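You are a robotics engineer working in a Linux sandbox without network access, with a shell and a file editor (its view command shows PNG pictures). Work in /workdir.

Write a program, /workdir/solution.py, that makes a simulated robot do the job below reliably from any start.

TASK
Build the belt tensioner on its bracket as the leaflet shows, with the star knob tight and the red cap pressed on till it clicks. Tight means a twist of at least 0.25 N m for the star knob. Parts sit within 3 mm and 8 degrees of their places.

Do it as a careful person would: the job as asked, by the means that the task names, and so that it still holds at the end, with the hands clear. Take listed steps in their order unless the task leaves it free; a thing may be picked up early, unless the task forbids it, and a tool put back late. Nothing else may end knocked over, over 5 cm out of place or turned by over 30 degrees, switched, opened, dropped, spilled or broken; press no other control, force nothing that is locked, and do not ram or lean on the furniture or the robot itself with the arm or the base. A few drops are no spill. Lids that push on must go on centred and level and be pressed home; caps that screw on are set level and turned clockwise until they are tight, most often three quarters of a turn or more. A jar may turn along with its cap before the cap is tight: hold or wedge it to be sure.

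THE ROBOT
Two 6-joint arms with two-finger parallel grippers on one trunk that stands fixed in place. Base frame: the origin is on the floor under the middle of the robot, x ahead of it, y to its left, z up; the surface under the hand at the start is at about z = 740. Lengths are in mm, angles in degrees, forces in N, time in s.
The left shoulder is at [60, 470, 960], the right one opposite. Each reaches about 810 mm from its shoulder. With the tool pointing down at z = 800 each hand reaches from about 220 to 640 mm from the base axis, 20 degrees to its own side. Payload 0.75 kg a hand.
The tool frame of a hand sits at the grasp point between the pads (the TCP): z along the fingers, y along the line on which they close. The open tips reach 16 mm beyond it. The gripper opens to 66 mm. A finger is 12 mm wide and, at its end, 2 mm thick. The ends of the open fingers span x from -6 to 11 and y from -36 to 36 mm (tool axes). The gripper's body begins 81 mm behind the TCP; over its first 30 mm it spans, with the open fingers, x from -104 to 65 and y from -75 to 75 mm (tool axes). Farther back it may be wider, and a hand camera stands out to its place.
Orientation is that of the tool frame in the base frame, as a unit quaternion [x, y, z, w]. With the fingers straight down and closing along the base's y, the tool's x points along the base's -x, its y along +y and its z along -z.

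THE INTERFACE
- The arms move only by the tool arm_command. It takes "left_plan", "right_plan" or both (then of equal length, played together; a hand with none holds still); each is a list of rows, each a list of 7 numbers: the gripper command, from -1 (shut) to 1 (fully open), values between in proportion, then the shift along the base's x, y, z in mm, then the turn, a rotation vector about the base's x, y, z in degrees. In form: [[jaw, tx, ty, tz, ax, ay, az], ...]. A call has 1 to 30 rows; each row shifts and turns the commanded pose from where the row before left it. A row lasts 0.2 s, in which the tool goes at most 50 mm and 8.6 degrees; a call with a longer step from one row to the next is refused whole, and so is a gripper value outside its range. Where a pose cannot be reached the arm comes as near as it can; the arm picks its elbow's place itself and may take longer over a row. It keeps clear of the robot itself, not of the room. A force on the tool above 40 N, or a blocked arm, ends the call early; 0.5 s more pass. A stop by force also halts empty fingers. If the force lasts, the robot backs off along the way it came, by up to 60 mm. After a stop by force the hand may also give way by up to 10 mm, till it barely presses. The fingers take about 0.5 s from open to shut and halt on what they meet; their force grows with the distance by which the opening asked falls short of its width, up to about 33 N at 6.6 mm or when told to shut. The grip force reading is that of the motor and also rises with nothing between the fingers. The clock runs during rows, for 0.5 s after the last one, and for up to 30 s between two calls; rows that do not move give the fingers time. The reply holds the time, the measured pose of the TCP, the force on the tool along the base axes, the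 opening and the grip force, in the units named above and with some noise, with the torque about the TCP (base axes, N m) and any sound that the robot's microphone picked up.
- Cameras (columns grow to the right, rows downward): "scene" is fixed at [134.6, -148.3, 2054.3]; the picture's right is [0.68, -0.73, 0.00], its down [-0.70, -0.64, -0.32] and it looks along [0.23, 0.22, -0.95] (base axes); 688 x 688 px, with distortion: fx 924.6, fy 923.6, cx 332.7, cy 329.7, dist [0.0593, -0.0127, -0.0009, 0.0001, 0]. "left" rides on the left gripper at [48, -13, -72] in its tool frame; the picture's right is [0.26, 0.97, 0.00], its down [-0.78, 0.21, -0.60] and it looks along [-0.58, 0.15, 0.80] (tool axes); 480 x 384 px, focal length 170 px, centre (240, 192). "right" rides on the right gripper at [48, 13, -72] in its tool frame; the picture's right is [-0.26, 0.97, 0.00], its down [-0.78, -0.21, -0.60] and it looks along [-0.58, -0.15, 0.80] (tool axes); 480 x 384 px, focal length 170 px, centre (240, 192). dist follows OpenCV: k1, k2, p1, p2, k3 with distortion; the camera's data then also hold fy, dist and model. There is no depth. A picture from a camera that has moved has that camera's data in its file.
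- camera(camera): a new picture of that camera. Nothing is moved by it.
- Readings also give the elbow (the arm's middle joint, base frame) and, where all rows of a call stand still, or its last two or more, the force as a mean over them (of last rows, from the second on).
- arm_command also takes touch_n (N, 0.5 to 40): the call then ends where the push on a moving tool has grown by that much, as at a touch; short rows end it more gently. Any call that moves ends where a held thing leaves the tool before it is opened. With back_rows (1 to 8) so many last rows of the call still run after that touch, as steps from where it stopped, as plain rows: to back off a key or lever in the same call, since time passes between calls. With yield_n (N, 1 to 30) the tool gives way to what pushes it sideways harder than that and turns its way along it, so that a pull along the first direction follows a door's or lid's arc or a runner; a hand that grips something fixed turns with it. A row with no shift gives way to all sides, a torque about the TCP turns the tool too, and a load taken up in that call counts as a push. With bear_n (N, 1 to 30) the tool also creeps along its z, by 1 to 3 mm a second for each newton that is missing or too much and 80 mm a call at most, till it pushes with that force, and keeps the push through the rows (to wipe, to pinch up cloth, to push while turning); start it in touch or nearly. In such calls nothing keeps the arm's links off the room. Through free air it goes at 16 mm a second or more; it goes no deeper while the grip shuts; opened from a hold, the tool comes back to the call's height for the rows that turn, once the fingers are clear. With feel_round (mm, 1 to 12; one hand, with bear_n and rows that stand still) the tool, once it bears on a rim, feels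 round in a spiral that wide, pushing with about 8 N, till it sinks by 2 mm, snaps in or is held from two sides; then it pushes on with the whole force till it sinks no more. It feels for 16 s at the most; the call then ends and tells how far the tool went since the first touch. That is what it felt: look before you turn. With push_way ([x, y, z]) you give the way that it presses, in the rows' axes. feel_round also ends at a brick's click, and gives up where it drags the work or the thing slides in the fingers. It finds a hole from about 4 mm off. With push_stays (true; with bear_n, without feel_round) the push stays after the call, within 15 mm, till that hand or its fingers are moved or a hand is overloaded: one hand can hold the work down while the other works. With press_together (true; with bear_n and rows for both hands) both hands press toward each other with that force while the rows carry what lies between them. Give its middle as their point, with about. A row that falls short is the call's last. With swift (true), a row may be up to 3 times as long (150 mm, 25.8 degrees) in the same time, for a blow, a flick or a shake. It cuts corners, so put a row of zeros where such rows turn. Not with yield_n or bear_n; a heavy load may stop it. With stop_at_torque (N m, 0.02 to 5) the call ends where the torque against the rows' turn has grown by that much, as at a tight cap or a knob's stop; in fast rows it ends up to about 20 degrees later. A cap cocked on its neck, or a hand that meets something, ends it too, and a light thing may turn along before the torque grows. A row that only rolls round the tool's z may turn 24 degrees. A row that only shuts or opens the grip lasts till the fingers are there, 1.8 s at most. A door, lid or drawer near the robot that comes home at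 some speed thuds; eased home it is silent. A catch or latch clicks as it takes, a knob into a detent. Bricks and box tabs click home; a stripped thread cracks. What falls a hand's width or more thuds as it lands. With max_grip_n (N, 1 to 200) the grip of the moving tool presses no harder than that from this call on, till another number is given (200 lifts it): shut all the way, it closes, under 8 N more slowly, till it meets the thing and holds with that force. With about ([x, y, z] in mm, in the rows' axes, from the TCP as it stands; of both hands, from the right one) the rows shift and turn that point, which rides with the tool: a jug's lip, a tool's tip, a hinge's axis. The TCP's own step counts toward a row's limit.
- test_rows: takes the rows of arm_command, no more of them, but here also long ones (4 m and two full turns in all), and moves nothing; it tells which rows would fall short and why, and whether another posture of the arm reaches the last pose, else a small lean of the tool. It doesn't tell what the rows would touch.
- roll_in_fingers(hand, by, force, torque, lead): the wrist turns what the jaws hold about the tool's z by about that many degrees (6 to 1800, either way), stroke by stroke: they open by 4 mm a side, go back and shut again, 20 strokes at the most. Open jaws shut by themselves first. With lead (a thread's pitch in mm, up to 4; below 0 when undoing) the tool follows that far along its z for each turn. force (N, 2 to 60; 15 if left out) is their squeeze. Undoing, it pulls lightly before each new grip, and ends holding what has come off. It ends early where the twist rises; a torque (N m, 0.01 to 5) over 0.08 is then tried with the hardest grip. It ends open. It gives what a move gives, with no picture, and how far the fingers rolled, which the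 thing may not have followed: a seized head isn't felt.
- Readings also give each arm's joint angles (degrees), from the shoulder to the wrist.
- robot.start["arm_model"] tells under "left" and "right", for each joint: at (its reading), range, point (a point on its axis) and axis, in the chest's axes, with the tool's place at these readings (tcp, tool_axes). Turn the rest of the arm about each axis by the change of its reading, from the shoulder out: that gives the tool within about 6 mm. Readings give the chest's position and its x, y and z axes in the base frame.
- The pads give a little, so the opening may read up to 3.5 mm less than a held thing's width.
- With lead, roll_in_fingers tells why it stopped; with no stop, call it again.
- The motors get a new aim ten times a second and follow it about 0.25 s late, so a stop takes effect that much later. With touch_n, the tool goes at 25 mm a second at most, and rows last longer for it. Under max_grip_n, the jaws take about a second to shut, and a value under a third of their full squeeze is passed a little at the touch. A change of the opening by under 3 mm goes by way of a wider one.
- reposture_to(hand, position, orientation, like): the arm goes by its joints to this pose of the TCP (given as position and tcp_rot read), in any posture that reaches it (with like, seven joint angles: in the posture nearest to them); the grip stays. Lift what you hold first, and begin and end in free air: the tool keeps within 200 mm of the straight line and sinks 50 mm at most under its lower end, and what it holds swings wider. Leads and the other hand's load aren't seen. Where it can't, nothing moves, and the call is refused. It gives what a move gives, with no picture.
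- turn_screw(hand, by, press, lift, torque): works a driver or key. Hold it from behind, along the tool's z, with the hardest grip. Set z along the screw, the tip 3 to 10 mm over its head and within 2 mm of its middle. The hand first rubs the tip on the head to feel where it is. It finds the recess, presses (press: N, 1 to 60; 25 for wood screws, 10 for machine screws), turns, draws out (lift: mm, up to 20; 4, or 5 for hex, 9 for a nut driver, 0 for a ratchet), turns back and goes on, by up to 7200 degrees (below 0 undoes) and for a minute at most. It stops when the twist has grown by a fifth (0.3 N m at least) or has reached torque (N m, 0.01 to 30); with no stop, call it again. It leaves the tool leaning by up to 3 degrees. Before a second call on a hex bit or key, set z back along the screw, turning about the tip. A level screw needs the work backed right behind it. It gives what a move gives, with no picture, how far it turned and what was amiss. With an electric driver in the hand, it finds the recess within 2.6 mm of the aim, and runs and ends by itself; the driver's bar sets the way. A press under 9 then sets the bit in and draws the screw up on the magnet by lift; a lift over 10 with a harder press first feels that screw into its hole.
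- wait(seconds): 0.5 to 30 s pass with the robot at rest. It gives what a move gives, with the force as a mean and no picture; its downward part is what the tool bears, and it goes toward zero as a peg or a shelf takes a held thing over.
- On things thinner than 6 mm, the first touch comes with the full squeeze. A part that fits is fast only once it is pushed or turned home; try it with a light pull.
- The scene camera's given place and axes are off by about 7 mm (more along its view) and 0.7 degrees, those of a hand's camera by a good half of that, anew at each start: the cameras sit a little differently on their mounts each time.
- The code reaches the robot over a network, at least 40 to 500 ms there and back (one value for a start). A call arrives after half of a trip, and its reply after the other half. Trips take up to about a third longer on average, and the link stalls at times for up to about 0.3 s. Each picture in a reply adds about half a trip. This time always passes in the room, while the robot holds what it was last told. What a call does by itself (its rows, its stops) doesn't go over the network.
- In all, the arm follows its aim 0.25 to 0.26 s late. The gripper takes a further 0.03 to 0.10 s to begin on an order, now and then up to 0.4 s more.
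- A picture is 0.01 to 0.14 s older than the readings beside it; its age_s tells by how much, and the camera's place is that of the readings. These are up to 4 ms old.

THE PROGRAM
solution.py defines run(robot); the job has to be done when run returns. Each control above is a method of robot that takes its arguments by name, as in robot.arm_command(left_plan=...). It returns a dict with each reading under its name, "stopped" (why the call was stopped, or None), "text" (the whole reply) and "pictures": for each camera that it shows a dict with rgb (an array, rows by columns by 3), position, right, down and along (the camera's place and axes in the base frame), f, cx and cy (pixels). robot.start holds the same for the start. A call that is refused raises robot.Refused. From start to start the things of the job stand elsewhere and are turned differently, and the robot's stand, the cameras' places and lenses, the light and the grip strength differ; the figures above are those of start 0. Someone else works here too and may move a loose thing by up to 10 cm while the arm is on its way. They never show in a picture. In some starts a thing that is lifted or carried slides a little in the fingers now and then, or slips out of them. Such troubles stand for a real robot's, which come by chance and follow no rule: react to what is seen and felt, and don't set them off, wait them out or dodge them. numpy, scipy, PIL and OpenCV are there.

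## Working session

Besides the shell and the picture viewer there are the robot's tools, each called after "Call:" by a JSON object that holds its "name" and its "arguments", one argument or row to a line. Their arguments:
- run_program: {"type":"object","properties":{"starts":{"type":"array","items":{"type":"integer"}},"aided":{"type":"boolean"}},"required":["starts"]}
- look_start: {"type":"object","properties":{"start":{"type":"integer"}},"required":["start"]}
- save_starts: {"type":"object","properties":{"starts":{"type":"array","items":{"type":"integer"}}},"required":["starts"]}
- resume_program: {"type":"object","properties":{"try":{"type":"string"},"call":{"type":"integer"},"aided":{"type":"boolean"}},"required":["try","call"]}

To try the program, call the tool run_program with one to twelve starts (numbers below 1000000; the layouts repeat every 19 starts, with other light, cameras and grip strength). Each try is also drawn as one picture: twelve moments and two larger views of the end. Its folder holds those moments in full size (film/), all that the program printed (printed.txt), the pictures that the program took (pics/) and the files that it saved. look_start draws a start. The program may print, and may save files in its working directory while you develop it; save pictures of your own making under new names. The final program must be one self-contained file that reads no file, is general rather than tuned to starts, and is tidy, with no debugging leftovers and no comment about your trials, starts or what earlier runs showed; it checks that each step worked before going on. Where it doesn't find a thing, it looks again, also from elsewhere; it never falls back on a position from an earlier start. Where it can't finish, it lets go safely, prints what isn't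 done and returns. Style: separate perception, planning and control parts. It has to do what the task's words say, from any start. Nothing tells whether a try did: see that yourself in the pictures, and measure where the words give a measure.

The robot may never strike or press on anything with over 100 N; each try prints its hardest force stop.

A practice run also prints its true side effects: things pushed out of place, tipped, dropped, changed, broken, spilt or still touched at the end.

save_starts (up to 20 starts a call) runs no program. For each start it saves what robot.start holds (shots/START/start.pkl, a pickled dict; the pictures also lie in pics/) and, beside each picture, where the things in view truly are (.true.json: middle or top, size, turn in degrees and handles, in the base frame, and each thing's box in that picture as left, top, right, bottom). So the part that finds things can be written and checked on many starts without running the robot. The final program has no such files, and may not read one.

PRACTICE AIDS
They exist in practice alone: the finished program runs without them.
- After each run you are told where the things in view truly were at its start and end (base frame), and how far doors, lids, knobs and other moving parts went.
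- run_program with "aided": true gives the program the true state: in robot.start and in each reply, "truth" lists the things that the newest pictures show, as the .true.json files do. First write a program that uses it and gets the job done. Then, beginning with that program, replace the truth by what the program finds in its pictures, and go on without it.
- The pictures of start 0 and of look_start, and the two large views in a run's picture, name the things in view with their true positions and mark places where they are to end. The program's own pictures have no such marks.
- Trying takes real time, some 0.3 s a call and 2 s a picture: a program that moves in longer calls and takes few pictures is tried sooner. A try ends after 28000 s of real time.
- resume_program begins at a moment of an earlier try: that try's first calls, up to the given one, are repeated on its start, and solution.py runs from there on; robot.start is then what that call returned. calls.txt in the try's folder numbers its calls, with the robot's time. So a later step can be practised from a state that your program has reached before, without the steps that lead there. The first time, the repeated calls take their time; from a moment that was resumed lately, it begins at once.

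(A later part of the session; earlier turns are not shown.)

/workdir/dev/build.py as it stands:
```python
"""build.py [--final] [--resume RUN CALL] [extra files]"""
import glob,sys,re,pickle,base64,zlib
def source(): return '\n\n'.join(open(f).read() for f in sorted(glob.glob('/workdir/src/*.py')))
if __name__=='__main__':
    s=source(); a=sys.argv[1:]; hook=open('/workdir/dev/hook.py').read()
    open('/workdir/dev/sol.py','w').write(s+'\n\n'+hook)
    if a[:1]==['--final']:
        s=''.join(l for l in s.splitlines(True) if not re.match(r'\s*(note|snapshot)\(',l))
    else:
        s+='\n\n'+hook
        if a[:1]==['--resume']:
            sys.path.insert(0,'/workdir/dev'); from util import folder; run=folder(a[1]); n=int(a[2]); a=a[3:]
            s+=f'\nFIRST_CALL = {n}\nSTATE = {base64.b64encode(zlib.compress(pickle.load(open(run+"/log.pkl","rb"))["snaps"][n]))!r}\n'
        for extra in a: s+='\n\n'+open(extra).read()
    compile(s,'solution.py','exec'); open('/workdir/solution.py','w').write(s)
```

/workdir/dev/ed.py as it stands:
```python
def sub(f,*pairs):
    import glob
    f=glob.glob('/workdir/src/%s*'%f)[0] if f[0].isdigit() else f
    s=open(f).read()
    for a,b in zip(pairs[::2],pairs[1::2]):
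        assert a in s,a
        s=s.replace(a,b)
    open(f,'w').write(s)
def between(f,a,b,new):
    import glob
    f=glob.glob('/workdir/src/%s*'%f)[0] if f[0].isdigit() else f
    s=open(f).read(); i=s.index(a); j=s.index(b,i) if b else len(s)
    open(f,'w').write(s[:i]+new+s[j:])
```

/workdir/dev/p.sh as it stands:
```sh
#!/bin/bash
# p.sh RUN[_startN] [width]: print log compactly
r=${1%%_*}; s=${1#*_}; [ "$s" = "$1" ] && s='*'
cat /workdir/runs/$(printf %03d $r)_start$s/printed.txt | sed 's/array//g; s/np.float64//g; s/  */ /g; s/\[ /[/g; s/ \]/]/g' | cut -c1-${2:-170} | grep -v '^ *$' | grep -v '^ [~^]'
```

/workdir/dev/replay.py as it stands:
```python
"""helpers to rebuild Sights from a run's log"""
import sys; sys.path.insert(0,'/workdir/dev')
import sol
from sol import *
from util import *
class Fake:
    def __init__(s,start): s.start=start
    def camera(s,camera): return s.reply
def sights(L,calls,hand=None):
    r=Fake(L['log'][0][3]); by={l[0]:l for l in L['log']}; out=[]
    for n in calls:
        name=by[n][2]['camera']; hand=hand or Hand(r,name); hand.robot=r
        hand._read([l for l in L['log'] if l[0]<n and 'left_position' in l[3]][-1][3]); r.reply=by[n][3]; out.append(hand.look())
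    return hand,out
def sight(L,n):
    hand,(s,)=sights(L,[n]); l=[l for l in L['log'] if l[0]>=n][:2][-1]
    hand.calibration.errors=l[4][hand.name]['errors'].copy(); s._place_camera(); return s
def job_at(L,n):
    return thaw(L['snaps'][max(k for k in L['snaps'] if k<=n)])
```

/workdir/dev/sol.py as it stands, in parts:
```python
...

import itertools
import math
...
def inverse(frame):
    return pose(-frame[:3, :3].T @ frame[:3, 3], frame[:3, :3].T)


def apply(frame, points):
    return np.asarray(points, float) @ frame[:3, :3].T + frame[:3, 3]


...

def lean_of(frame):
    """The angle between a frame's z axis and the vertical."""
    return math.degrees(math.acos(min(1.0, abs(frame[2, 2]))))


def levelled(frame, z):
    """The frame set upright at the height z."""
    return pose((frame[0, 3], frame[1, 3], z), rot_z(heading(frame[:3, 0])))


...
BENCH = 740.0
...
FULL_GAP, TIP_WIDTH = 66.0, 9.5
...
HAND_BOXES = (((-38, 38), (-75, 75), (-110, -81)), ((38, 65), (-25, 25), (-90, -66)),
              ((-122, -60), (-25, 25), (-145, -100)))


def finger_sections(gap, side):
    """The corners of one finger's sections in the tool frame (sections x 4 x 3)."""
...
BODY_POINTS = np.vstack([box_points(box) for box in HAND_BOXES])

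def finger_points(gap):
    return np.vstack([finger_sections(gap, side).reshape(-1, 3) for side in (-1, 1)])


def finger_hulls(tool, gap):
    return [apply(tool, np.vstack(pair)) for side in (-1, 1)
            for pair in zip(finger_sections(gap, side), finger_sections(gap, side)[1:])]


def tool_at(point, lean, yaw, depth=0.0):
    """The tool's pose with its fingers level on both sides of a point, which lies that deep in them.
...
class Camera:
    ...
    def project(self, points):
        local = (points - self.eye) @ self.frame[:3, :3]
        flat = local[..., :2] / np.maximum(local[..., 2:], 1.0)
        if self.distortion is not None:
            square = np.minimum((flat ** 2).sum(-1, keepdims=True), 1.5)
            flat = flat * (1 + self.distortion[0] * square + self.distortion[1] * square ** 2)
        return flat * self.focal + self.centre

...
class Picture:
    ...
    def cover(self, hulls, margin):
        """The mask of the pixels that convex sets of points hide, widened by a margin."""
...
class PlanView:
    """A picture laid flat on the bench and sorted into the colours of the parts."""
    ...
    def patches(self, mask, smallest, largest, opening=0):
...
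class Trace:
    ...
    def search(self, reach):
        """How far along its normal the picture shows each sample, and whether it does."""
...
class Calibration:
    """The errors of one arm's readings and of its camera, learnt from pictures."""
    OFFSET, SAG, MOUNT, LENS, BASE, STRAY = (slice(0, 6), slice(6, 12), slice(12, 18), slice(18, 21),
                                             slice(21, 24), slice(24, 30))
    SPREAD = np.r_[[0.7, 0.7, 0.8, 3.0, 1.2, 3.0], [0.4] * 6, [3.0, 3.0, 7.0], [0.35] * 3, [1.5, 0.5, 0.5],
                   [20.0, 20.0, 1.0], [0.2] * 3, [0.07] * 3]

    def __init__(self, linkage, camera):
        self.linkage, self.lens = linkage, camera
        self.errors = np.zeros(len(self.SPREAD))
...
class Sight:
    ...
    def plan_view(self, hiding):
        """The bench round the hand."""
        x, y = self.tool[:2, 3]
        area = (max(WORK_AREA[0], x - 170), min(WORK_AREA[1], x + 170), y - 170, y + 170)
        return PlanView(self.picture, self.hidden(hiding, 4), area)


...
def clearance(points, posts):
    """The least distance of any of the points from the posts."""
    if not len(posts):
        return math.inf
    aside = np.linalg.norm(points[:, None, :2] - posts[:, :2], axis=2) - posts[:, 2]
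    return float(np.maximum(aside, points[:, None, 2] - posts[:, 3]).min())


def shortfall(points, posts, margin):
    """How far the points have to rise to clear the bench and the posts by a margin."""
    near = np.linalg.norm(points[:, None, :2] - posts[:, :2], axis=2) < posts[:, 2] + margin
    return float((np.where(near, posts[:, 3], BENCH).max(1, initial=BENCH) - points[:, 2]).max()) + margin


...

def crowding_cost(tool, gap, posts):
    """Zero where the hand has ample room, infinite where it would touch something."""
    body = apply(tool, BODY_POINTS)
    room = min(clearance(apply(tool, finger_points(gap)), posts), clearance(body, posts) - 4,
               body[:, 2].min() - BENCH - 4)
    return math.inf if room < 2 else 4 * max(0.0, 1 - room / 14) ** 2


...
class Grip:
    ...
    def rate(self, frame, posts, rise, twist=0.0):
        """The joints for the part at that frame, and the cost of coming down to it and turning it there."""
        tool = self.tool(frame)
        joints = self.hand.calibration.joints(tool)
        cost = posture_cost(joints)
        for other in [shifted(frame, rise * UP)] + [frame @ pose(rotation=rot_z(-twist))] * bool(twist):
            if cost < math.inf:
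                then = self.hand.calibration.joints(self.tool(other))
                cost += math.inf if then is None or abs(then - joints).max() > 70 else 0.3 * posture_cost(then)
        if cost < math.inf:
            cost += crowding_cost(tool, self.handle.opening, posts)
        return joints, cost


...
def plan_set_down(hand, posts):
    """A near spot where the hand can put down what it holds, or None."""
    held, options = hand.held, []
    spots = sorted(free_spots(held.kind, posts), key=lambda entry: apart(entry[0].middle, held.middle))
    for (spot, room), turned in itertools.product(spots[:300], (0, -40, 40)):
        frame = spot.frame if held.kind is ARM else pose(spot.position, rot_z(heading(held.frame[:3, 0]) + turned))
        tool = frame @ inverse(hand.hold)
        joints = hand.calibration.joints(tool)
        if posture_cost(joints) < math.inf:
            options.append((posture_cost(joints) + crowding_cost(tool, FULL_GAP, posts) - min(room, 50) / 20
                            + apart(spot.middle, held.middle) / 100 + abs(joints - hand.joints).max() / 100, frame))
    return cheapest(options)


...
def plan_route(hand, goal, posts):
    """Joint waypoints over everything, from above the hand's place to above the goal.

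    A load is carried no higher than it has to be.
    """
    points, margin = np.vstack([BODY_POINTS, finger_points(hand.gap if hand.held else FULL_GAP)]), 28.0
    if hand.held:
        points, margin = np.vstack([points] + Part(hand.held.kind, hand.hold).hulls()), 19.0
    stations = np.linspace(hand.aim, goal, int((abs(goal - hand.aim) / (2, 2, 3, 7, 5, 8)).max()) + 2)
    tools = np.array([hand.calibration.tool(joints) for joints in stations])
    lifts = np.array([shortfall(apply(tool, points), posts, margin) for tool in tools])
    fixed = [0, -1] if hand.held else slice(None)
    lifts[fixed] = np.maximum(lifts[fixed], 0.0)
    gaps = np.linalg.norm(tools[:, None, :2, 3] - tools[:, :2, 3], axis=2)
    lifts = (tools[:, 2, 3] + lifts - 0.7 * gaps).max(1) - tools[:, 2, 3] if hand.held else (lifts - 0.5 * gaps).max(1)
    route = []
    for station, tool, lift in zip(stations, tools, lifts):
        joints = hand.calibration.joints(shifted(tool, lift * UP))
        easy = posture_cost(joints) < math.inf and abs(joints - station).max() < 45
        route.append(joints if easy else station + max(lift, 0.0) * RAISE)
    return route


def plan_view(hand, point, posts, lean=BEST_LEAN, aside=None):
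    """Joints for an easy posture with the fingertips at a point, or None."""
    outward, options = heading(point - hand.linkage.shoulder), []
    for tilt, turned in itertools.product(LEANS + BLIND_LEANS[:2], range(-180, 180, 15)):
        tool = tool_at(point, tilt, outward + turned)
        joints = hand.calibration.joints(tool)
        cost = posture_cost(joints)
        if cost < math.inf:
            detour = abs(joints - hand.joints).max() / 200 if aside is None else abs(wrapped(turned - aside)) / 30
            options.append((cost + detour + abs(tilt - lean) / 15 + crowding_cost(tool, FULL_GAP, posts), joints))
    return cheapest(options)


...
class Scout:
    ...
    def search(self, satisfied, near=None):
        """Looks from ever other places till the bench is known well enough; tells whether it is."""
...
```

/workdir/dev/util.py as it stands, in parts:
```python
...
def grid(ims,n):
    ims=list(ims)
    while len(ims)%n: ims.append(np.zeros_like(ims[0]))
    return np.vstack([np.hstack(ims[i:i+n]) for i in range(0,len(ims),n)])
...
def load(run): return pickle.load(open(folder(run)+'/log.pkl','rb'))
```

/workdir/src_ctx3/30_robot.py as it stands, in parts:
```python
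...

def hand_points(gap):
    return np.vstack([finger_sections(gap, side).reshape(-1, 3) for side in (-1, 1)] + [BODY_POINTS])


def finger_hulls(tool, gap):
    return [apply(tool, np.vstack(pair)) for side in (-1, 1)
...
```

```bash
cd /workdir && cat > dev/an11.py <<'EOF'
import sys; sys.path.insert(0,'/workdir/dev')
from sol import *
o=pickle.load(open('runs/030_start0/probe.pkl','rb'))
D=[]
for x,y,lean,yaw,poses,t in o:
    m=re.search(r"\(row (\d+): ([^;]*)",t)
    if m and 'body' not in m[2]: print(round(x),round(y),lean,round(yaw),m[1],m[2]); n=int(m[1])-1; D.append((x,y,lean,yaw,poses[:n],None)); continue
    D.append((x,y,lean,yaw,poses,int(m[1])-1 if m else None))
P=np.vstack([BODY_POINTS,finger_points(66)])
def dist(T,X=160,Z=815):
    p=apply(T,P); return np.hypot(np.maximum(p[:,0]-X,0),np.maximum(p[:,2]-Z,0)).min()
for x,y,lean,yaw,poses,n in D:
    if not poses: continue
    T=poses[n] if n is not None else poses[-1]
    if n is not None or dist(T)<25:
        p=apply(T,P); k=np.hypot(np.maximum(p[:,0]-150,0),np.maximum(p[:,2]-800,0)).argmin()
        print('BAD' if n is not None else 'ok ',round(x),round(y),lean,round(yaw),n,round(dist(T),1),p[k].round(), 'wrist',(T[:3,3]-200*T[:3,2]).round())
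EOF
python3 dev/an11.py
```

```text
265 45 40 124 1 joint 5 at its end (1 is at the shoulder)
269 22 40 114 1 joint 5 at its end (1 is at the shoulder)
284 45 40 95 1 joint 5 at its end (1 is at the shoulder)
222 40 -45 118 1 the arm can't take that pose from this posture
292 157 -45 124 18 joint 6 at its end (1 is at the shoulder)
270 74 -45 -76 1 joint 5 at its end (1 is at the shoulder)
284 43 -45 -107 18 joint 2 at its end (1 is at the shoulder)
298 271 -45 157 23 joint 6 at its end (1 is at the shoulder)
BAD 276 96 27 -23 18 13.3 [135. 182. 828.] wrist [183. 135. 973.]
BAD 217 248 27 21 10 23.1 [176. 284. 832.] wrist [ 123.  212. 1005.]
BAD 273 224 27 2 18 13.3 [108. 243. 828.] wrist [173. 220. 973.]
BAD 304 248 27 -25 18 13.3 [145. 294. 828.] wrist [213. 291. 973.]
BAD 296 29 27 11 18 13.3 [131.  21. 828.] wrist [198.   9. 973.]
BAD 232 262 27 2 16 21.3 [ 67. 281. 836.] wrist [132. 258. 981.]
BAD 243 138 27 -24 15 22.9 [104. 227. 840.] wrist [152. 178. 985.]
BAD 227 208 27 7 14 24.8 [184. 258. 826.] wrist [128. 195. 989.]
BAD 257 287 40 0 9 11.3 [ 87. 312. 826.] wrist [116. 287. 981.]
BAD 255 194 40 25 9 11.3 [ 91. 145. 826.] wrist [128. 135. 981.]
BAD 305 149 40 13 9 11.3 [134. 135. 826.] wrist [168. 117. 981.]
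BAD 262 168 40 14 9 11.3 [ 92. 151. 826.] wrist [126. 134. 981.]
BAD 254 226 40 11 9 11.3 [ 83. 219. 826.] wrist [116. 200. 981.]
BAD 304 52 40 11 9 11.3 [132.  43. 826.] wrist [166.  24. 981.]
BAD 303 291 40 -24 9 11.3 [148. 361. 826.] wrist [175. 349. 981.]
BAD 297 295 40 23 9 11.3 [131. 252. 826.] wrist [168. 240. 981.]
BAD 229 292 15 19 16 24.9 [183. 334. 825.] wrist [174. 273. 997.]
BAD 293 154 15 -13 25 18.2 [150. 201. 833.] wrist [236. 168. 961.]
BAD 291 279 15 -12 25 18.2 [149. 334. 833.] wrist [234. 290. 961.]
BAD 266 144 15 22 25 18.2 [117. 112. 833.] wrist [212. 123. 961.]
BAD 219 225 15 6 17 23.8 [184. 277. 821.] wrist [161. 219. 993.]
BAD 218 221 15 -24 12 23.2 [179. 186. 829.] wrist [ 165.  245. 1013.]
BAD 287 164 15 21 25 18.2 [138. 132. 833.] wrist [233. 142. 961.]
BAD 221 256 15 -22 14 22.4 [184. 219. 821.] wrist [ 167.  277. 1005.]
BAD 242 184 27 103 27 17.7 [183. 161. 805.] wrist [264.  86. 937.]
BAD 254 275 0 77 27 18.1 [178. 261. 819.] wrist [253. 272. 961.]
BAD 216 122 0 79 7 23.0 [180. 125. 826.] wrist [ 215.  120. 1041.]
BAD 221 127 0 96 10 22.1 [185. 127. 814.] wrist [ 221.  124. 1029.]
ok  261 293 0 114 None 24.2 [184. 293. 811.] wrist [262. 291. 953.]
BAD 244 96 0 118 27 8.6 [167.  89. 819.] wrist [246.  93. 961.]
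BAD 253 275 -27 103 23 9.8 [170. 318. 814.] wrist [231. 368. 955.]
ok  270 74 -27 101 None 21.6 [182. 134. 808.] wrist [251. 168. 931.]
BAD 233 208 40 85 10 23.0 [174. 172. 833.] wrist [220.  68. 977.]
BAD 222 160 40 112 17 20.7 [181. 134. 814.] wrist [275.  30. 949.]
BAD 232 129 40 78 9 16.9 [173. -32. 826.] wrist [203.  -9. 981.]
ok  298 152 -45 121 None 15.5 [176. 212. 802.] wrist [221. 282. 892.]
ok  279 109 -45 111 None 8.9 [169. 189. 802.] wrist [226. 250. 892.]
BAD 259 162 -45 114 13 17.8 [164. 199. 832.] wrist [196. 299. 956.]
BAD 224 182 -45 85 9 23.4 [183. 203. 823.] wrist [237. 332. 972.]
BAD 232 290 15 115 21 20.7 [181. 269. 814.] wrist [257. 237. 977.]
BAD 255 266 15 79 25 16.5 [176. 231. 817.] wrist [244. 208. 961.]
BAD 246 243 15 86 25 11.8 [172. 199. 817.] wrist [242. 185. 961.]
ok  249 137 27 -98 None 20.1 [180. 153. 817.] wrist [263. 236. 929.]
ok  226 134 27 -125 None 11.3 [171. 180. 817.] wrist [283. 216. 929.]
BAD 222 153 0 -104 11 21.4 [182. 156. 817.] wrist [ 223.  156. 1025.]
ok  255 184 0 -119 None 18.4 [178. 192. 811.] wrist [257. 186. 953.]
BAD 248 68 0 -105 27 12.6 [172.  57. 819.] wrist [249.  70. 961.]
BAD 227 223 -27 -111 10 23.1 [182. 225. 824.] wrist [ 193.  134. 1007.]
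BAD 233 262 -27 -97 14 19.9 [183. 245. 817.] wrist [222. 167. 991.]
BAD 261 272 -27 -121 24 9.1 [169. 256. 810.] wrist [212. 190. 951.]
ok  281 112 -27 -116 None 20.6 [181.  77. 808.] wrist [239.  26. 931.]
ok  279 122 -27 -109 None 24.1 [184.  74. 808.] wrist [249.  31. 931.]
BAD 217 66 -27 -81 9 21.3 [183.  56. 816.] wrist [ 232.  -29. 1011.]
BAD 222 89 40 -96 9 22.7 [182. 112. 823.] wrist [237. 229. 981.]
BAD 252 298 40 -79 19 9.1 [169. 353. 815.] wrist [225. 436. 941.]
BAD 229 185 40 -90 10 23.3 [182. 214. 826.] wrist [230. 326. 977.]
BAD 228 108 40 -89 9 24.4 [180. 136. 830.] wrist [226. 248. 981.]
BAD 239 40 -45 -124 10 12.5 [162. -30. 827.] wrist [155. -84. 968.]
BAD 225 147 -45 -105 7 25.2 [180. 142. 831.] wrist [186.   1. 980.]
BAD 237 230 -45 -93 12 21.6 [163. 160. 836.] wrist [230.  79. 960.]
BAD 264 139 -45 -123 17 5.1 [165. 117. 816.] wrist [182.  13. 940.]
BAD 233 285 -45 -117 9 17.2 [165. 205. 831.] wrist [165. 150. 972.]
BAD 253 77 15 -78 25 13.4 [173. 109. 817.] wrist [241. 134. 961.]
BAD 224 21 15 -109 14 21.3 [182.  31. 815.] wrist [ 243.   77. 1005.]
ok  231 184 0 203 None 6.1 [164. 183. 819.] wrist [234. 185. 953.]
BAD 231 182 0 182 28 11.6 [168. 205. 823.] wrist [234. 182. 957.]
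ok  281 184 -27 192 None 14.6 [175. 188. 804.] wrist [187. 165. 931.]
BAD 264 150 -27 169 19 11.4 [169. 142. 822.] wrist [171. 167. 971.]
BAD 237 215 -27 190 17 15.2 [150. 174. 830.] wrist [143. 198. 979.]
BAD 234 292 -27 189 16 19.2 [146. 254. 834.] wrist [139. 278. 983.]
BAD 265 256 -27 179 19 14.5 [173. 232. 822.] wrist [170. 257. 971.]
BAD 260 92 -27 163 18 12.0 [164.  96. 826.] wrist [169. 121. 975.]
ok  283 256 -27 189 None 16.5 [177. 265. 804.] wrist [188. 242. 931.]
BAD 250 181 -27 183 18 11.2 [156. 201. 826.] wrist [155. 176. 975.]
BAD 304 129 -45 163 26 13.5 [173.  90. 814.] wrist [160. 172. 904.]
ok  298 271 -45 157 None 19.2 [179. 293. 800.] wrist [159. 328. 924.]
BAD 234 198 -45 194 11 8.4 [142. 149. 823.] wrist [ 88. 161. 964.]
BAD 273 74 -45 161 11 11.9 [168.  83. 823.] wrist [130. 123. 964.]
BAD 263 248 -45 166 11 8.4 [158. 249. 823.] wrist [117. 285. 964.]
BAD 222 174 -45 165 9 16.4 [117. 177. 831.] wrist [ 77. 214. 972.]
BAD 221 237 -45 196 9 16.4 [131. 184. 831.] wrist [ 77. 195. 972.]
BAD 253 102 -45 169 11 8.4 [148.  97. 823.] wrist [105. 131. 964.]
```

```bash
cd /workdir && cat > /tmp/e.py <<'EOF'
import sys; sys.path.insert(0,'/workdir/dev')
from ed import *
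sub('30','''              ((-122, -60), (-25, 25), (-145, -100)))
''','''              ((-122, -60), (-25, 25), (-145, -100)))
PLATFORM_FRONT, PLATFORM_TOP = 160.0, 815.0  # the robot's own base
PLATFORM_BERTH = 26.0  # the arms refuse to come closer to it than this
''','''def finger_hulls(''','''def hand_points(gap):
    return np.vstack([BODY_POINTS, finger_points(gap)])


def finger_hulls(''')
sub('60','''def crowding_cost(tool, gap, posts):
    """Zero where the hand has ample room, infinite where it would touch something."""
    body = apply(tool, BODY_POINTS)
    room = min(clearance(apply(tool, finger_points(gap)), posts), clearance(body, posts) - 4,
               body[:, 2].min() - BENCH - 4)
''','''def beyond_platform(hand, joints, gap):
    """How far each point of the hand is ahead of and above the robot's base, as the robot reckons."""
    return apply(hand.linkage.tool(joints), hand_points(gap))[:, ::2] - (PLATFORM_FRONT, PLATFORM_TOP)


def platform_shortfall(hand, joints, gap):
    ahead, above = beyond_platform(hand, joints, gap).T - (PLATFORM_BERTH + 12)
    return -above[ahead < 0].min(initial=math.inf)


def crowding_cost(hand, joints, gap, posts):
    """Zero where the hand has ample room, infinite where it would touch something."""
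    tool = hand.calibration.tool(joints)
    body = apply(tool, BODY_POINTS)
    posts = posts[np.linalg.norm(posts[:, :2] - tool[:2, 3], axis=1) < 240]
    room = min(clearance(apply(tool, finger_points(gap)), posts), clearance(body, posts) - 4,
               body[:, 2].min() - BENCH - 4,
               np.linalg.norm(beyond_platform(hand, joints, gap).clip(0), axis=1).min() - PLATFORM_BERTH)
''','crowding_cost(tool, self.handle.opening, posts)','crowding_cost(self.hand, joints, self.handle.opening, posts)',
'crowding_cost(tool, FULL_GAP, posts)','crowding_cost(hand, joints, FULL_GAP, posts)',
'''        tool = self.tool(frame)
        joints = self.hand.calibration.joints(tool)
''','''        joints = self.hand.calibration.joints(self.tool(frame))
''','''        tool = frame @ inverse(hand.hold)
        joints = hand.calibration.joints(tool)
''','''        joints = hand.calibration.joints(frame @ inverse(hand.hold))
''','''        tool = tool_at(point, tilt, outward + turned)
        joints = hand.calibration.joints(tool)
''','''        joints = hand.calibration.joints(tool_at(point, tilt, outward + turned))
''','''    points, margin = np.vstack([BODY_POINTS, finger_points(hand.gap if hand.held else FULL_GAP)]), 28.0
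''','''    gap = hand.gap if hand.held else FULL_GAP
    points, margin = hand_points(gap), 28.0
''','''    lifts = np.array([shortfall(apply(tool, points), posts, margin) for tool in tools])
''','''    lifts = np.array([max(shortfall(apply(tool, points), posts, margin), platform_shortfall(hand, joints, gap))
                      for tool, joints in zip(tools, stations)])
''')
sub('30','def finger_points(gap):','@functools.lru_cache(maxsize=32)\ndef finger_points(gap):')
sub('00','import itertools','import functools\nimport itertools')
between('10','def lean_of','def levelled','')
EOF
python3 /tmp/e.py && python3 dev/build.py && time python3 dev/test_plan.py $(seq 0 18)
```

```text
48 0 [519.04 144.83 740.  ] | bus l27:0.1 | arm l27@90:3.5(18s) l27@54:0.1 | was l27:0.2 | kno l27:0.2 | spa l21:0.2 | bea l27:0.1 | idl r-50:6.3 l27:0.4 | bea r36:0.8 | cap r36:0.6 
48 1 [519.57 194.34 740.  ] | bus l27:0.1 | arm l27@54:0.8 | was l27:0.3 | kno l27:0.1 | spa l36:0.6 | bea l27:0.1 | idl r27:1.9 l27:0.4 | bea l27:0.2 | cap l40:3.3 
45 2 [568.07  94.04 740.  ] | bus l27:0.1 | arm l27@54:4.4(7s) l36@22:2.7 | was l27:0.1 | kno l36:0.7 | spa r36:0.7 | bea l32:0.6 | idl r36:0.7 | bea r36:0.5 | cap r36:0.3 
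48 3 [519.19  -4.86 740.  ] | bus l27:0.2 | arm r27@54:0.4 | was l27:0.4 | kno l36:0.6 | spa l-44:6.5 r27:0.4 | bea r27:0.2 | idl r27:0.1 | bea r27:0.2 | cap r27:0.2 
4 no bracket
48 5 [521.98  87.02 740.  ] | bus l27:0.1 | arm l27@54:0.6 | was l27:0.2 | kno l27:0.1 | spa l27:0.2 | bea r27:0.4 | idl r27:0.1 | bea r27:0.3 | cap r27:0.1 
6 no bracket
42 7 [ 519.48 -103.75  740.  ] | bus l27:1.7 r27:0.4 | arm l15@54:2.2(9s) r27@54:0.4 | was r27:0.1 | kno r27:0.1 | spa r21:1.5 | bea r27:0.1 | idl r27:0.1 | bea r27:0.1 | cap r27:0.1 
48 8 [520.14  94.85 740.  ] | bus l27:0.2 | arm l27@54:1.8(3s) l27@54:0.2 | was l27:0.1 | kno l27:0.3 | spa r36:3.2 | bea l27:0.6 | idl r27:0.5 | bea r27:0.2 | cap l27:0.5 
48 9 [519.05  -4.58 740.  ] | bus l27:0.1 | arm l27@54:2.3(6s) r27@54:0.5 | was l27:0.6 | kno l36:0.7 | spa r27:0.5 | bea r27:0.1 | idl r-44:6.5 r27:0.1 | bea r27:0.1 | cap r27:0.2 
48 10 [518.8   93.12 740.  ] | bus l32:0.3 | arm l27@54:0.2 | was l27:0.1 | kno l27:0.2 | spa l32:0.2 | bea l27:0.1 | idl r27:0.4 | bea r27:0.2 | cap r27:0.1 
48 11 [519.55  -4.6  740.  ] | bus r27:0.1 | arm l-20@54:3.0(7s) r27@54:0.4 | was l27:0.5 | kno l36:0.8 | spa r27:0.4 | bea r27:0.1 | idl r27:0.2 | bea r27:0.1 | cap l36:2.2 r27:0.4 
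48 12 [520.37 143.75 740.  ] | bus l27:0.3 | arm l27@54:0.5 | was l27:0.1 | kno l27:0.1 | spa r36:0.7 | bea l27:0.4 | idl l27:0.1 | bea r36:0.6 | cap r36:0.6 
13 no bracket
51 14 [518.45 142.76 740.  ] | bus l27:0.1 | arm l21@54:2.1(4s) l27@54:0.1 | was l27:0.1 | kno l27:0.1 | spa l27:0.1 | bea r36:0.7 | idl r36:0.3 | bea r36:0.6 | cap l27:0.4 
15 no bracket
48 16 [518.   192.76 740.  ] | bus l27:0.1 | arm l27@54:0.6 | was l27:0.1 | kno l27:0.2 | spa r36:4.2 l27:0.4 | bea r27:1.8 l27:0.4 | idl l27:0.1 | bea l27:0.1 | cap r27:1.9 l27:0.4 
17 no bracket
48 18 [519.83 145.77 740.  ] | bus l36:1.0 | arm l27@54:0.6 | was l27:0.1 | kno l27:0.1 | spa l27:0.1 | bea l27:0.1 | idl l27:0.1 | bea r36:0.8 | cap l27:0.5 
real	1m21.216s
user	1m18.776s
sys	0m0.831s
```

```bash
cd /workdir && dev/p.sh 29_55 400 | head -8; python3 dev/show.py 29_55 3 z=1 half=0 n=1
```

```text
[3] overview [531.88 156.88] [('bush', ([401., 43.])), ('cap', ([528., 263.])), ('spacer', ([513., -5.])), ('washer', ([465., 327.])), ('bearing', ([448., -70.])), ('bearing', ([530., -66.])), ('idler', ([650., 157.]))]
[11] calibrate left 76/76 76/76 75/76 76/76 284/284 232/232 210/210 203/206 [-0.4 0.14 -0.43 3.29 -1.75 -1.19 0. -0.08 0.01 0. -0.21 0. 1.22 -3.19 1.99 0.37 0.15 0.11 -0.02 0.03 0.14 7.46 20.38 -0.48]
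[13] searched [330. 90. 740.] [('bush', ([401., 43.])), ('cap', ([528., 263.])), ('spacer', ([513., -5.])), ('washer', ([465., 327.])), ('bearing', ([448., -70.])), ('bearing', ([530., -66.])), ('idler', ([650., 157.])), ('spacer', ([193., -68.]))]
[15] searched [560. 90. 740.] [('bush', ([401., 43.])), ('cap', ([528., 263.])), ('spacer', ([513., -5.])), ('washer', ([465., 327.])), ('bearing', ([448., -70.])), ('bearing', ([530., -66.])), ('idler', ([650., 157.])), ('spacer', ([193., -68.]))]
[17] searched [330. 270. 740.] [('bush', ([401., 43.])), ('cap', ([528., 263.])), ('spacer', ([513., -5.])), ('washer', ([465., 327.])), ('bearing', ([448., -70.])), ('bearing', ([530., -66.])), ('idler', ([650., 157.])), ('spacer', ([193., -68.]))]
[19] searched [560. 270. 740.] [('bush', ([401., 43.])), ('cap', ([528., 263.])), ('spacer', ([513., -5.])), ('washer', ([465., 327.])), ('bearing', ([448., -70.])), ('bearing', ([530., -66.])), ('idler', ([650., 157.])), ('spacer', ([193., -68.])), ('arm', ([625., 280.]))]
[21] searched [330. 450. 740.] [('bush', ([401., 43.])), ('cap', ([528., 263.])), ('spacer', ([513., -5.])), ('washer', ([465., 327.])), ('bearing', ([448., -70.])), ('bearing', ([530., -66.])), ('idler', ([650., 157.])), ('spacer', ([193., -68.])), ('arm', ([625., 280.]))]
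[23] searched [560. 450. 740.] [('bush', ([401., 43.])), ('cap', ([528., 263.])), ('spacer', ([513., -5.])), ('washer', ([465., 327.])), ('bearing', ([448., -70.])), ('bearing', ([530., -66.])), ('idler', ([650., 157.])), ('spacer', ([193., -68.])), ('arm', ([625., 280.]))]
```

View /workdir/view/a.png

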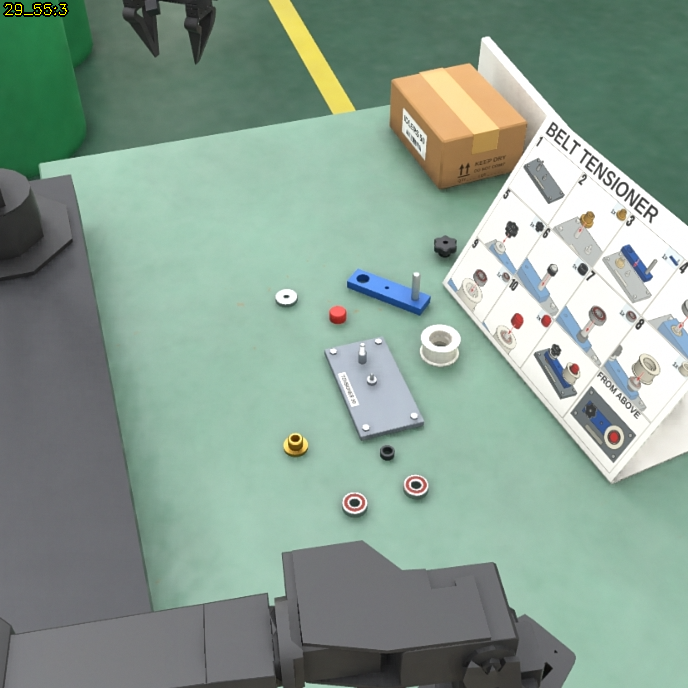

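Call:
{"name": "save_starts", "arguments": {
  "starts": [100,101,102,103,104,105,106,107,108,109,110,111,112,113,114,115,116,117,118,119]
}}

```text
shots/100: start.pkl, pics/000_scene.true.json, pics/000_right.true.json, pics/000_left.true.json
shots/101: start.pkl, pics/000_scene.true.json, pics/000_right.true.json, pics/000_left.true.json
shots/102: start.pkl, pics/000_scene.true.json, pics/000_right.true.json, pics/000_left.true.json
shots/103: start.pkl, pics/000_scene.true.json, pics/000_right.true.json, pics/000_left.true.json
shots/104: start.pkl, pics/000_scene.true.json, pics/000_right.true.json, pics/000_left.true.json
shots/105: start.pkl, pics/000_scene.true.json, pics/000_right.true.json, pics/000_left.true.json
shots/106: start.pkl, pics/000_scene.true.json, pics/000_right.true.json, pics/000_left.true.json
shots/107: start.pkl, pics/000_scene.true.json, pics/000_right.true.json, pics/000_left.true.json
shots/108: start.pkl, pics/000_scene.true.json, pics/000_right.true.json, pics/000_left.true.json
shots/109: start.pkl, pics/000_scene.true.json, pics/000_right.true.json, pics/000_left.true.json
shots/110: start.pkl, pics/000_scene.true.json, pics/000_right.true.json, pics/000_left.true.json
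shots/111: start.pkl, pics/000_scene.true.json, pics/000_right.true.json, pics/000_left.true.json
shots/112: start.pkl, pics/000_scene.true.json, pics/000_right.true.json, pics/000_left.true.json
shots/113: start.pkl, pics/000_scene.true.json, pics/000_right.true.json, pics/000_left.true.json
shots/114: start.pkl, pics/000_scene.true.json, pics/000_right.true.json, pics/000_left.true.json
shots/115: start.pkl, pics/000_scene.true.json, pics/000_right.true.json, pics/000_left.true.json
shots/116: start.pkl, pics/000_scene.true.json, pics/000_right.true.json, pics/000_left.true.json
shots/117: start.pkl, pics/000_scene.true.json, pics/000_right.true.json, pics/000_left.true.json
shots/118: start.pkl, pics/000_scene.true.json, pics/000_right.true.json, pics/000_left.true.json
shots/119: start.pkl, pics/000_scene.true.json, pics/000_right.true.json, pics/000_left.true.json
```

Call:
{"name": "save_starts", "arguments": {
  "starts": [120,121,122,123,124,125,126,127,128,129,130,131,132,133,134,135,136,137,138,139]
}}

```text
shots/120: start.pkl, pics/000_scene.true.json, pics/000_right.true.json, pics/000_left.true.json
shots/121: start.pkl, pics/000_scene.true.json, pics/000_right.true.json, pics/000_left.true.json
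shots/122: start.pkl, pics/000_scene.true.json, pics/000_right.true.json, pics/000_left.true.json
shots/123: start.pkl, pics/000_scene.true.json, pics/000_right.true.json, pics/000_left.true.json
shots/124: start.pkl, pics/000_scene.true.json, pics/000_right.true.json, pics/000_left.true.json
shots/125: start.pkl, pics/000_scene.true.json, pics/000_right.true.json, pics/000_left.true.json
shots/126: start.pkl, pics/000_scene.true.json, pics/000_right.true.json, pics/000_left.true.json
shots/127: start.pkl, pics/000_scene.true.json, pics/000_right.true.json, pics/000_left.true.json
shots/128: start.pkl, pics/000_scene.true.json, pics/000_right.true.json, pics/000_left.true.json
shots/129: start.pkl, pics/000_scene.true.json, pics/000_right.true.json, pics/000_left.true.json
shots/130: start.pkl, pics/000_scene.true.json, pics/000_right.true.json, pics/000_left.true.json
shots/131: start.pkl, pics/000_scene.true.json, pics/000_right.true.json, pics/000_left.true.json
shots/132: start.pkl, pics/000_scene.true.json, pics/000_right.true.json, pics/000_left.true.json
shots/133: start.pkl, pics/000_scene.true.json, pics/000_right.true.json, pics/000_left.true.json
shots/134: start.pkl, pics/000_scene.true.json, pics/000_right.true.json, pics/000_left.true.json
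shots/135: start.pkl, pics/000_scene.true.json, pics/000_right.true.json, pics/000_left.true.json
shots/136: start.pkl, pics/000_scene.true.json, pics/000_right.true.json, pics/000_left.true.json
shots/137: start.pkl, pics/000_scene.true.json, pics/000_right.true.json, pics/000_left.true.json
shots/138: start.pkl, pics/000_scene.true.json, pics/000_right.true.json, pics/000_left.true.json
shots/139: start.pkl, pics/000_scene.true.json, pics/000_right.true.json, pics/000_left.true.json
```

Call:
{"name": "save_starts", "arguments": {
  "starts": [140,141,142,143,144,145,146,147,148,149,150,151,152,153,154,155,156,157,158,159]
}}

```text
shots/140: start.pkl, pics/000_scene.true.json, pics/000_right.true.json, pics/000_left.true.json
shots/141: start.pkl, pics/000_scene.true.json, pics/000_right.true.json, pics/000_left.true.json
shots/142: start.pkl, pics/000_scene.true.json, pics/000_right.true.json, pics/000_left.true.json
shots/143: start.pkl, pics/000_scene.true.json, pics/000_right.true.json, pics/000_left.true.json
shots/144: start.pkl, pics/000_scene.true.json, pics/000_right.true.json, pics/000_left.true.json
shots/145: start.pkl, pics/000_scene.true.json, pics/000_right.true.json, pics/000_left.true.json
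shots/146: start.pkl, pics/000_scene.true.json, pics/000_right.true.json, pics/000_left.true.json
shots/147: start.pkl, pics/000_scene.true.json, pics/000_right.true.json, pics/000_left.true.json
shots/148: start.pkl, pics/000_scene.true.json, pics/000_right.true.json, pics/000_left.true.json
shots/149: start.pkl, pics/000_scene.true.json, pics/000_right.true.json, pics/000_left.true.json
shots/150: start.pkl, pics/000_scene.true.json, pics/000_right.true.json, pics/000_left.true.json
shots/151: start.pkl, pics/000_scene.true.json, pics/000_right.true.json, pics/000_left.true.json
shots/152: start.pkl, pics/000_scene.true.json, pics/000_right.true.json, pics/000_left.true.json
shots/153: start.pkl, pics/000_scene.true.json, pics/000_right.true.json, pics/000_left.true.json
shots/154: start.pkl, pics/000_scene.true.json, pics/000_right.true.json, pics/000_left.true.json
shots/155: start.pkl, pics/000_scene.true.json, pics/000_right.true.json, pics/000_left.true.json
shots/156: start.pkl, pics/000_scene.true.json, pics/000_right.true.json, pics/000_left.true.json
shots/157: start.pkl, pics/000_scene.true.json, pics/000_right.true.json, pics/000_left.true.json
shots/158: start.pkl, pics/000_scene.true.json, pics/000_right.true.json, pics/000_left.true.json
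shots/159: start.pkl, pics/000_scene.true.json, pics/000_right.true.json, pics/000_left.true.json
```

```bash
cd /workdir && cat > dev/masks.py <<'EOF'
import sys; sys.path.insert(0,'/workdir/dev')
from replay import *
def mask_image(v):
    im=np.zeros(v.red.shape+(3,),np.uint8); im[~v.seen]=(60,0,60)
    for m,c in((v.green,(0,120,0)),(v.grey,(128,128,128)),(v.white,(255,255,255)),(v.red,(0,0,255)),(v.gold,(0,200,255)),(v.blue,(255,0,0))): im[m]=c
    return im[::-1,::-1]
def flat(v,pic): return cv2.remap(pic.rgb,v.camera.project(v.points).astype(np.float32),None,cv2.INTER_LINEAR)[::-1,::-1,::-1].astype(np.uint8)
if __name__=='__main__':
    ims=[]
    for a in sys.argv[1:]:
        run,n=a.split(':')
        if run=='s': pic=Picture(pickle.load(open(f'shots/{n}/start.pkl','rb'))['pictures']['scene']); v=PlanView(pic,pic.cover([],0))
        else:
            L=load(run); n=int(n); l=[l for l in L['log'] if l[0]==n][0]
            if l[2]['camera']=='scene': pic=Picture(l[3]['pictures']['scene']); v=PlanView(pic,pic.cover([],0))
            else: s=sight(L,n); pic=s.picture; v=s.plan_view([])
        for im in flat(v,pic),mask_image(v):
            f=min(500/im.shape[1],272/im.shape[0]); im=cv2.resize(im,None,fx=f,fy=f,interpolation=cv2.INTER_AREA); ims.append(im)
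    w=max(i.shape[1] for i in ims); h=max(i.shape[0] for i in ims)
    cv2.imwrite('view/a.png',grid([np.pad(i,((0,h-i.shape[0]),(0,w-i.shape[1]),(0,0))) for i in ims],2 if w>300 else 4))
EOF
python3 dev/masks.py 29_55:3 29_55:19 29_45:174; python3 - <<'EOF'
import sys; sys.path.insert(0,'/workdir/dev')
from replay import *
L=load('29_55'); pic=Picture(L['log'][3][3]['pictures']['scene']); v=PlanView(pic,pic.cover([],0))
for m,a,b,o in((v.dark,150,9000,3),(v.blue,500,20000,0)):
    for p in v.patches(m,a,b,o): print(p.centre,p.sides,p.area,p.on_bench)
print(L['log'][3][3]['truth'][0])
EOF
```

```text
[529.39  21.55 750.  ] (12.150911092758179, 87.4852180480957) 839.0625 0.6151832460732984
[511.63  -8.62 750.  ] (19.697558879852295, 26.405761241912842) 404.6875 1.0
[606.84 272.86 750.  ] (26.75719976425171, 134.94548797607422) 1821.875 0.5869380831212893
[590.   329.38 750.  ] (17.5, 18.75) 254.6875 0.0
[739.35 359.01 750.  ] (37.92482852935791, 70.8857536315918) 2118.75 0.7851458885941645
[768.49 282.44 750.  ] (16.163971424102783, 25.654680728912354) 301.5625 0.0
[790.62 -45.62 750.  ] (37.5, 112.5) 2012.5 0.0
[788.7  567.18 750.  ] (29.403326511383057, 147.7705955505371) 2750.0 0.6357308584686775
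[787.5   43.12 750.  ] (11.25, 30.0) 262.5 0.034739454094292806
[795.59  93.9  750.  ] (19.417927265167236, 42.19562530517578) 453.125 0.0
[617.   290.12 750.  ] (48.58829975128174, 133.6559295654297) 5954.6875 0.9954785229841748
[791.24  63.56 750.  ] (13.713181018829346, 68.93465995788574) 520.3125 0.025796661608497723
{'name': 'flanged bush', 'centre': [391.0, 30.0, 750.0], 'size': [32.0, 32.0, 19.0], 'yaw': -101.0, 'tilt': 0, 'foot_top_z': [740.0, 759.0]}
```

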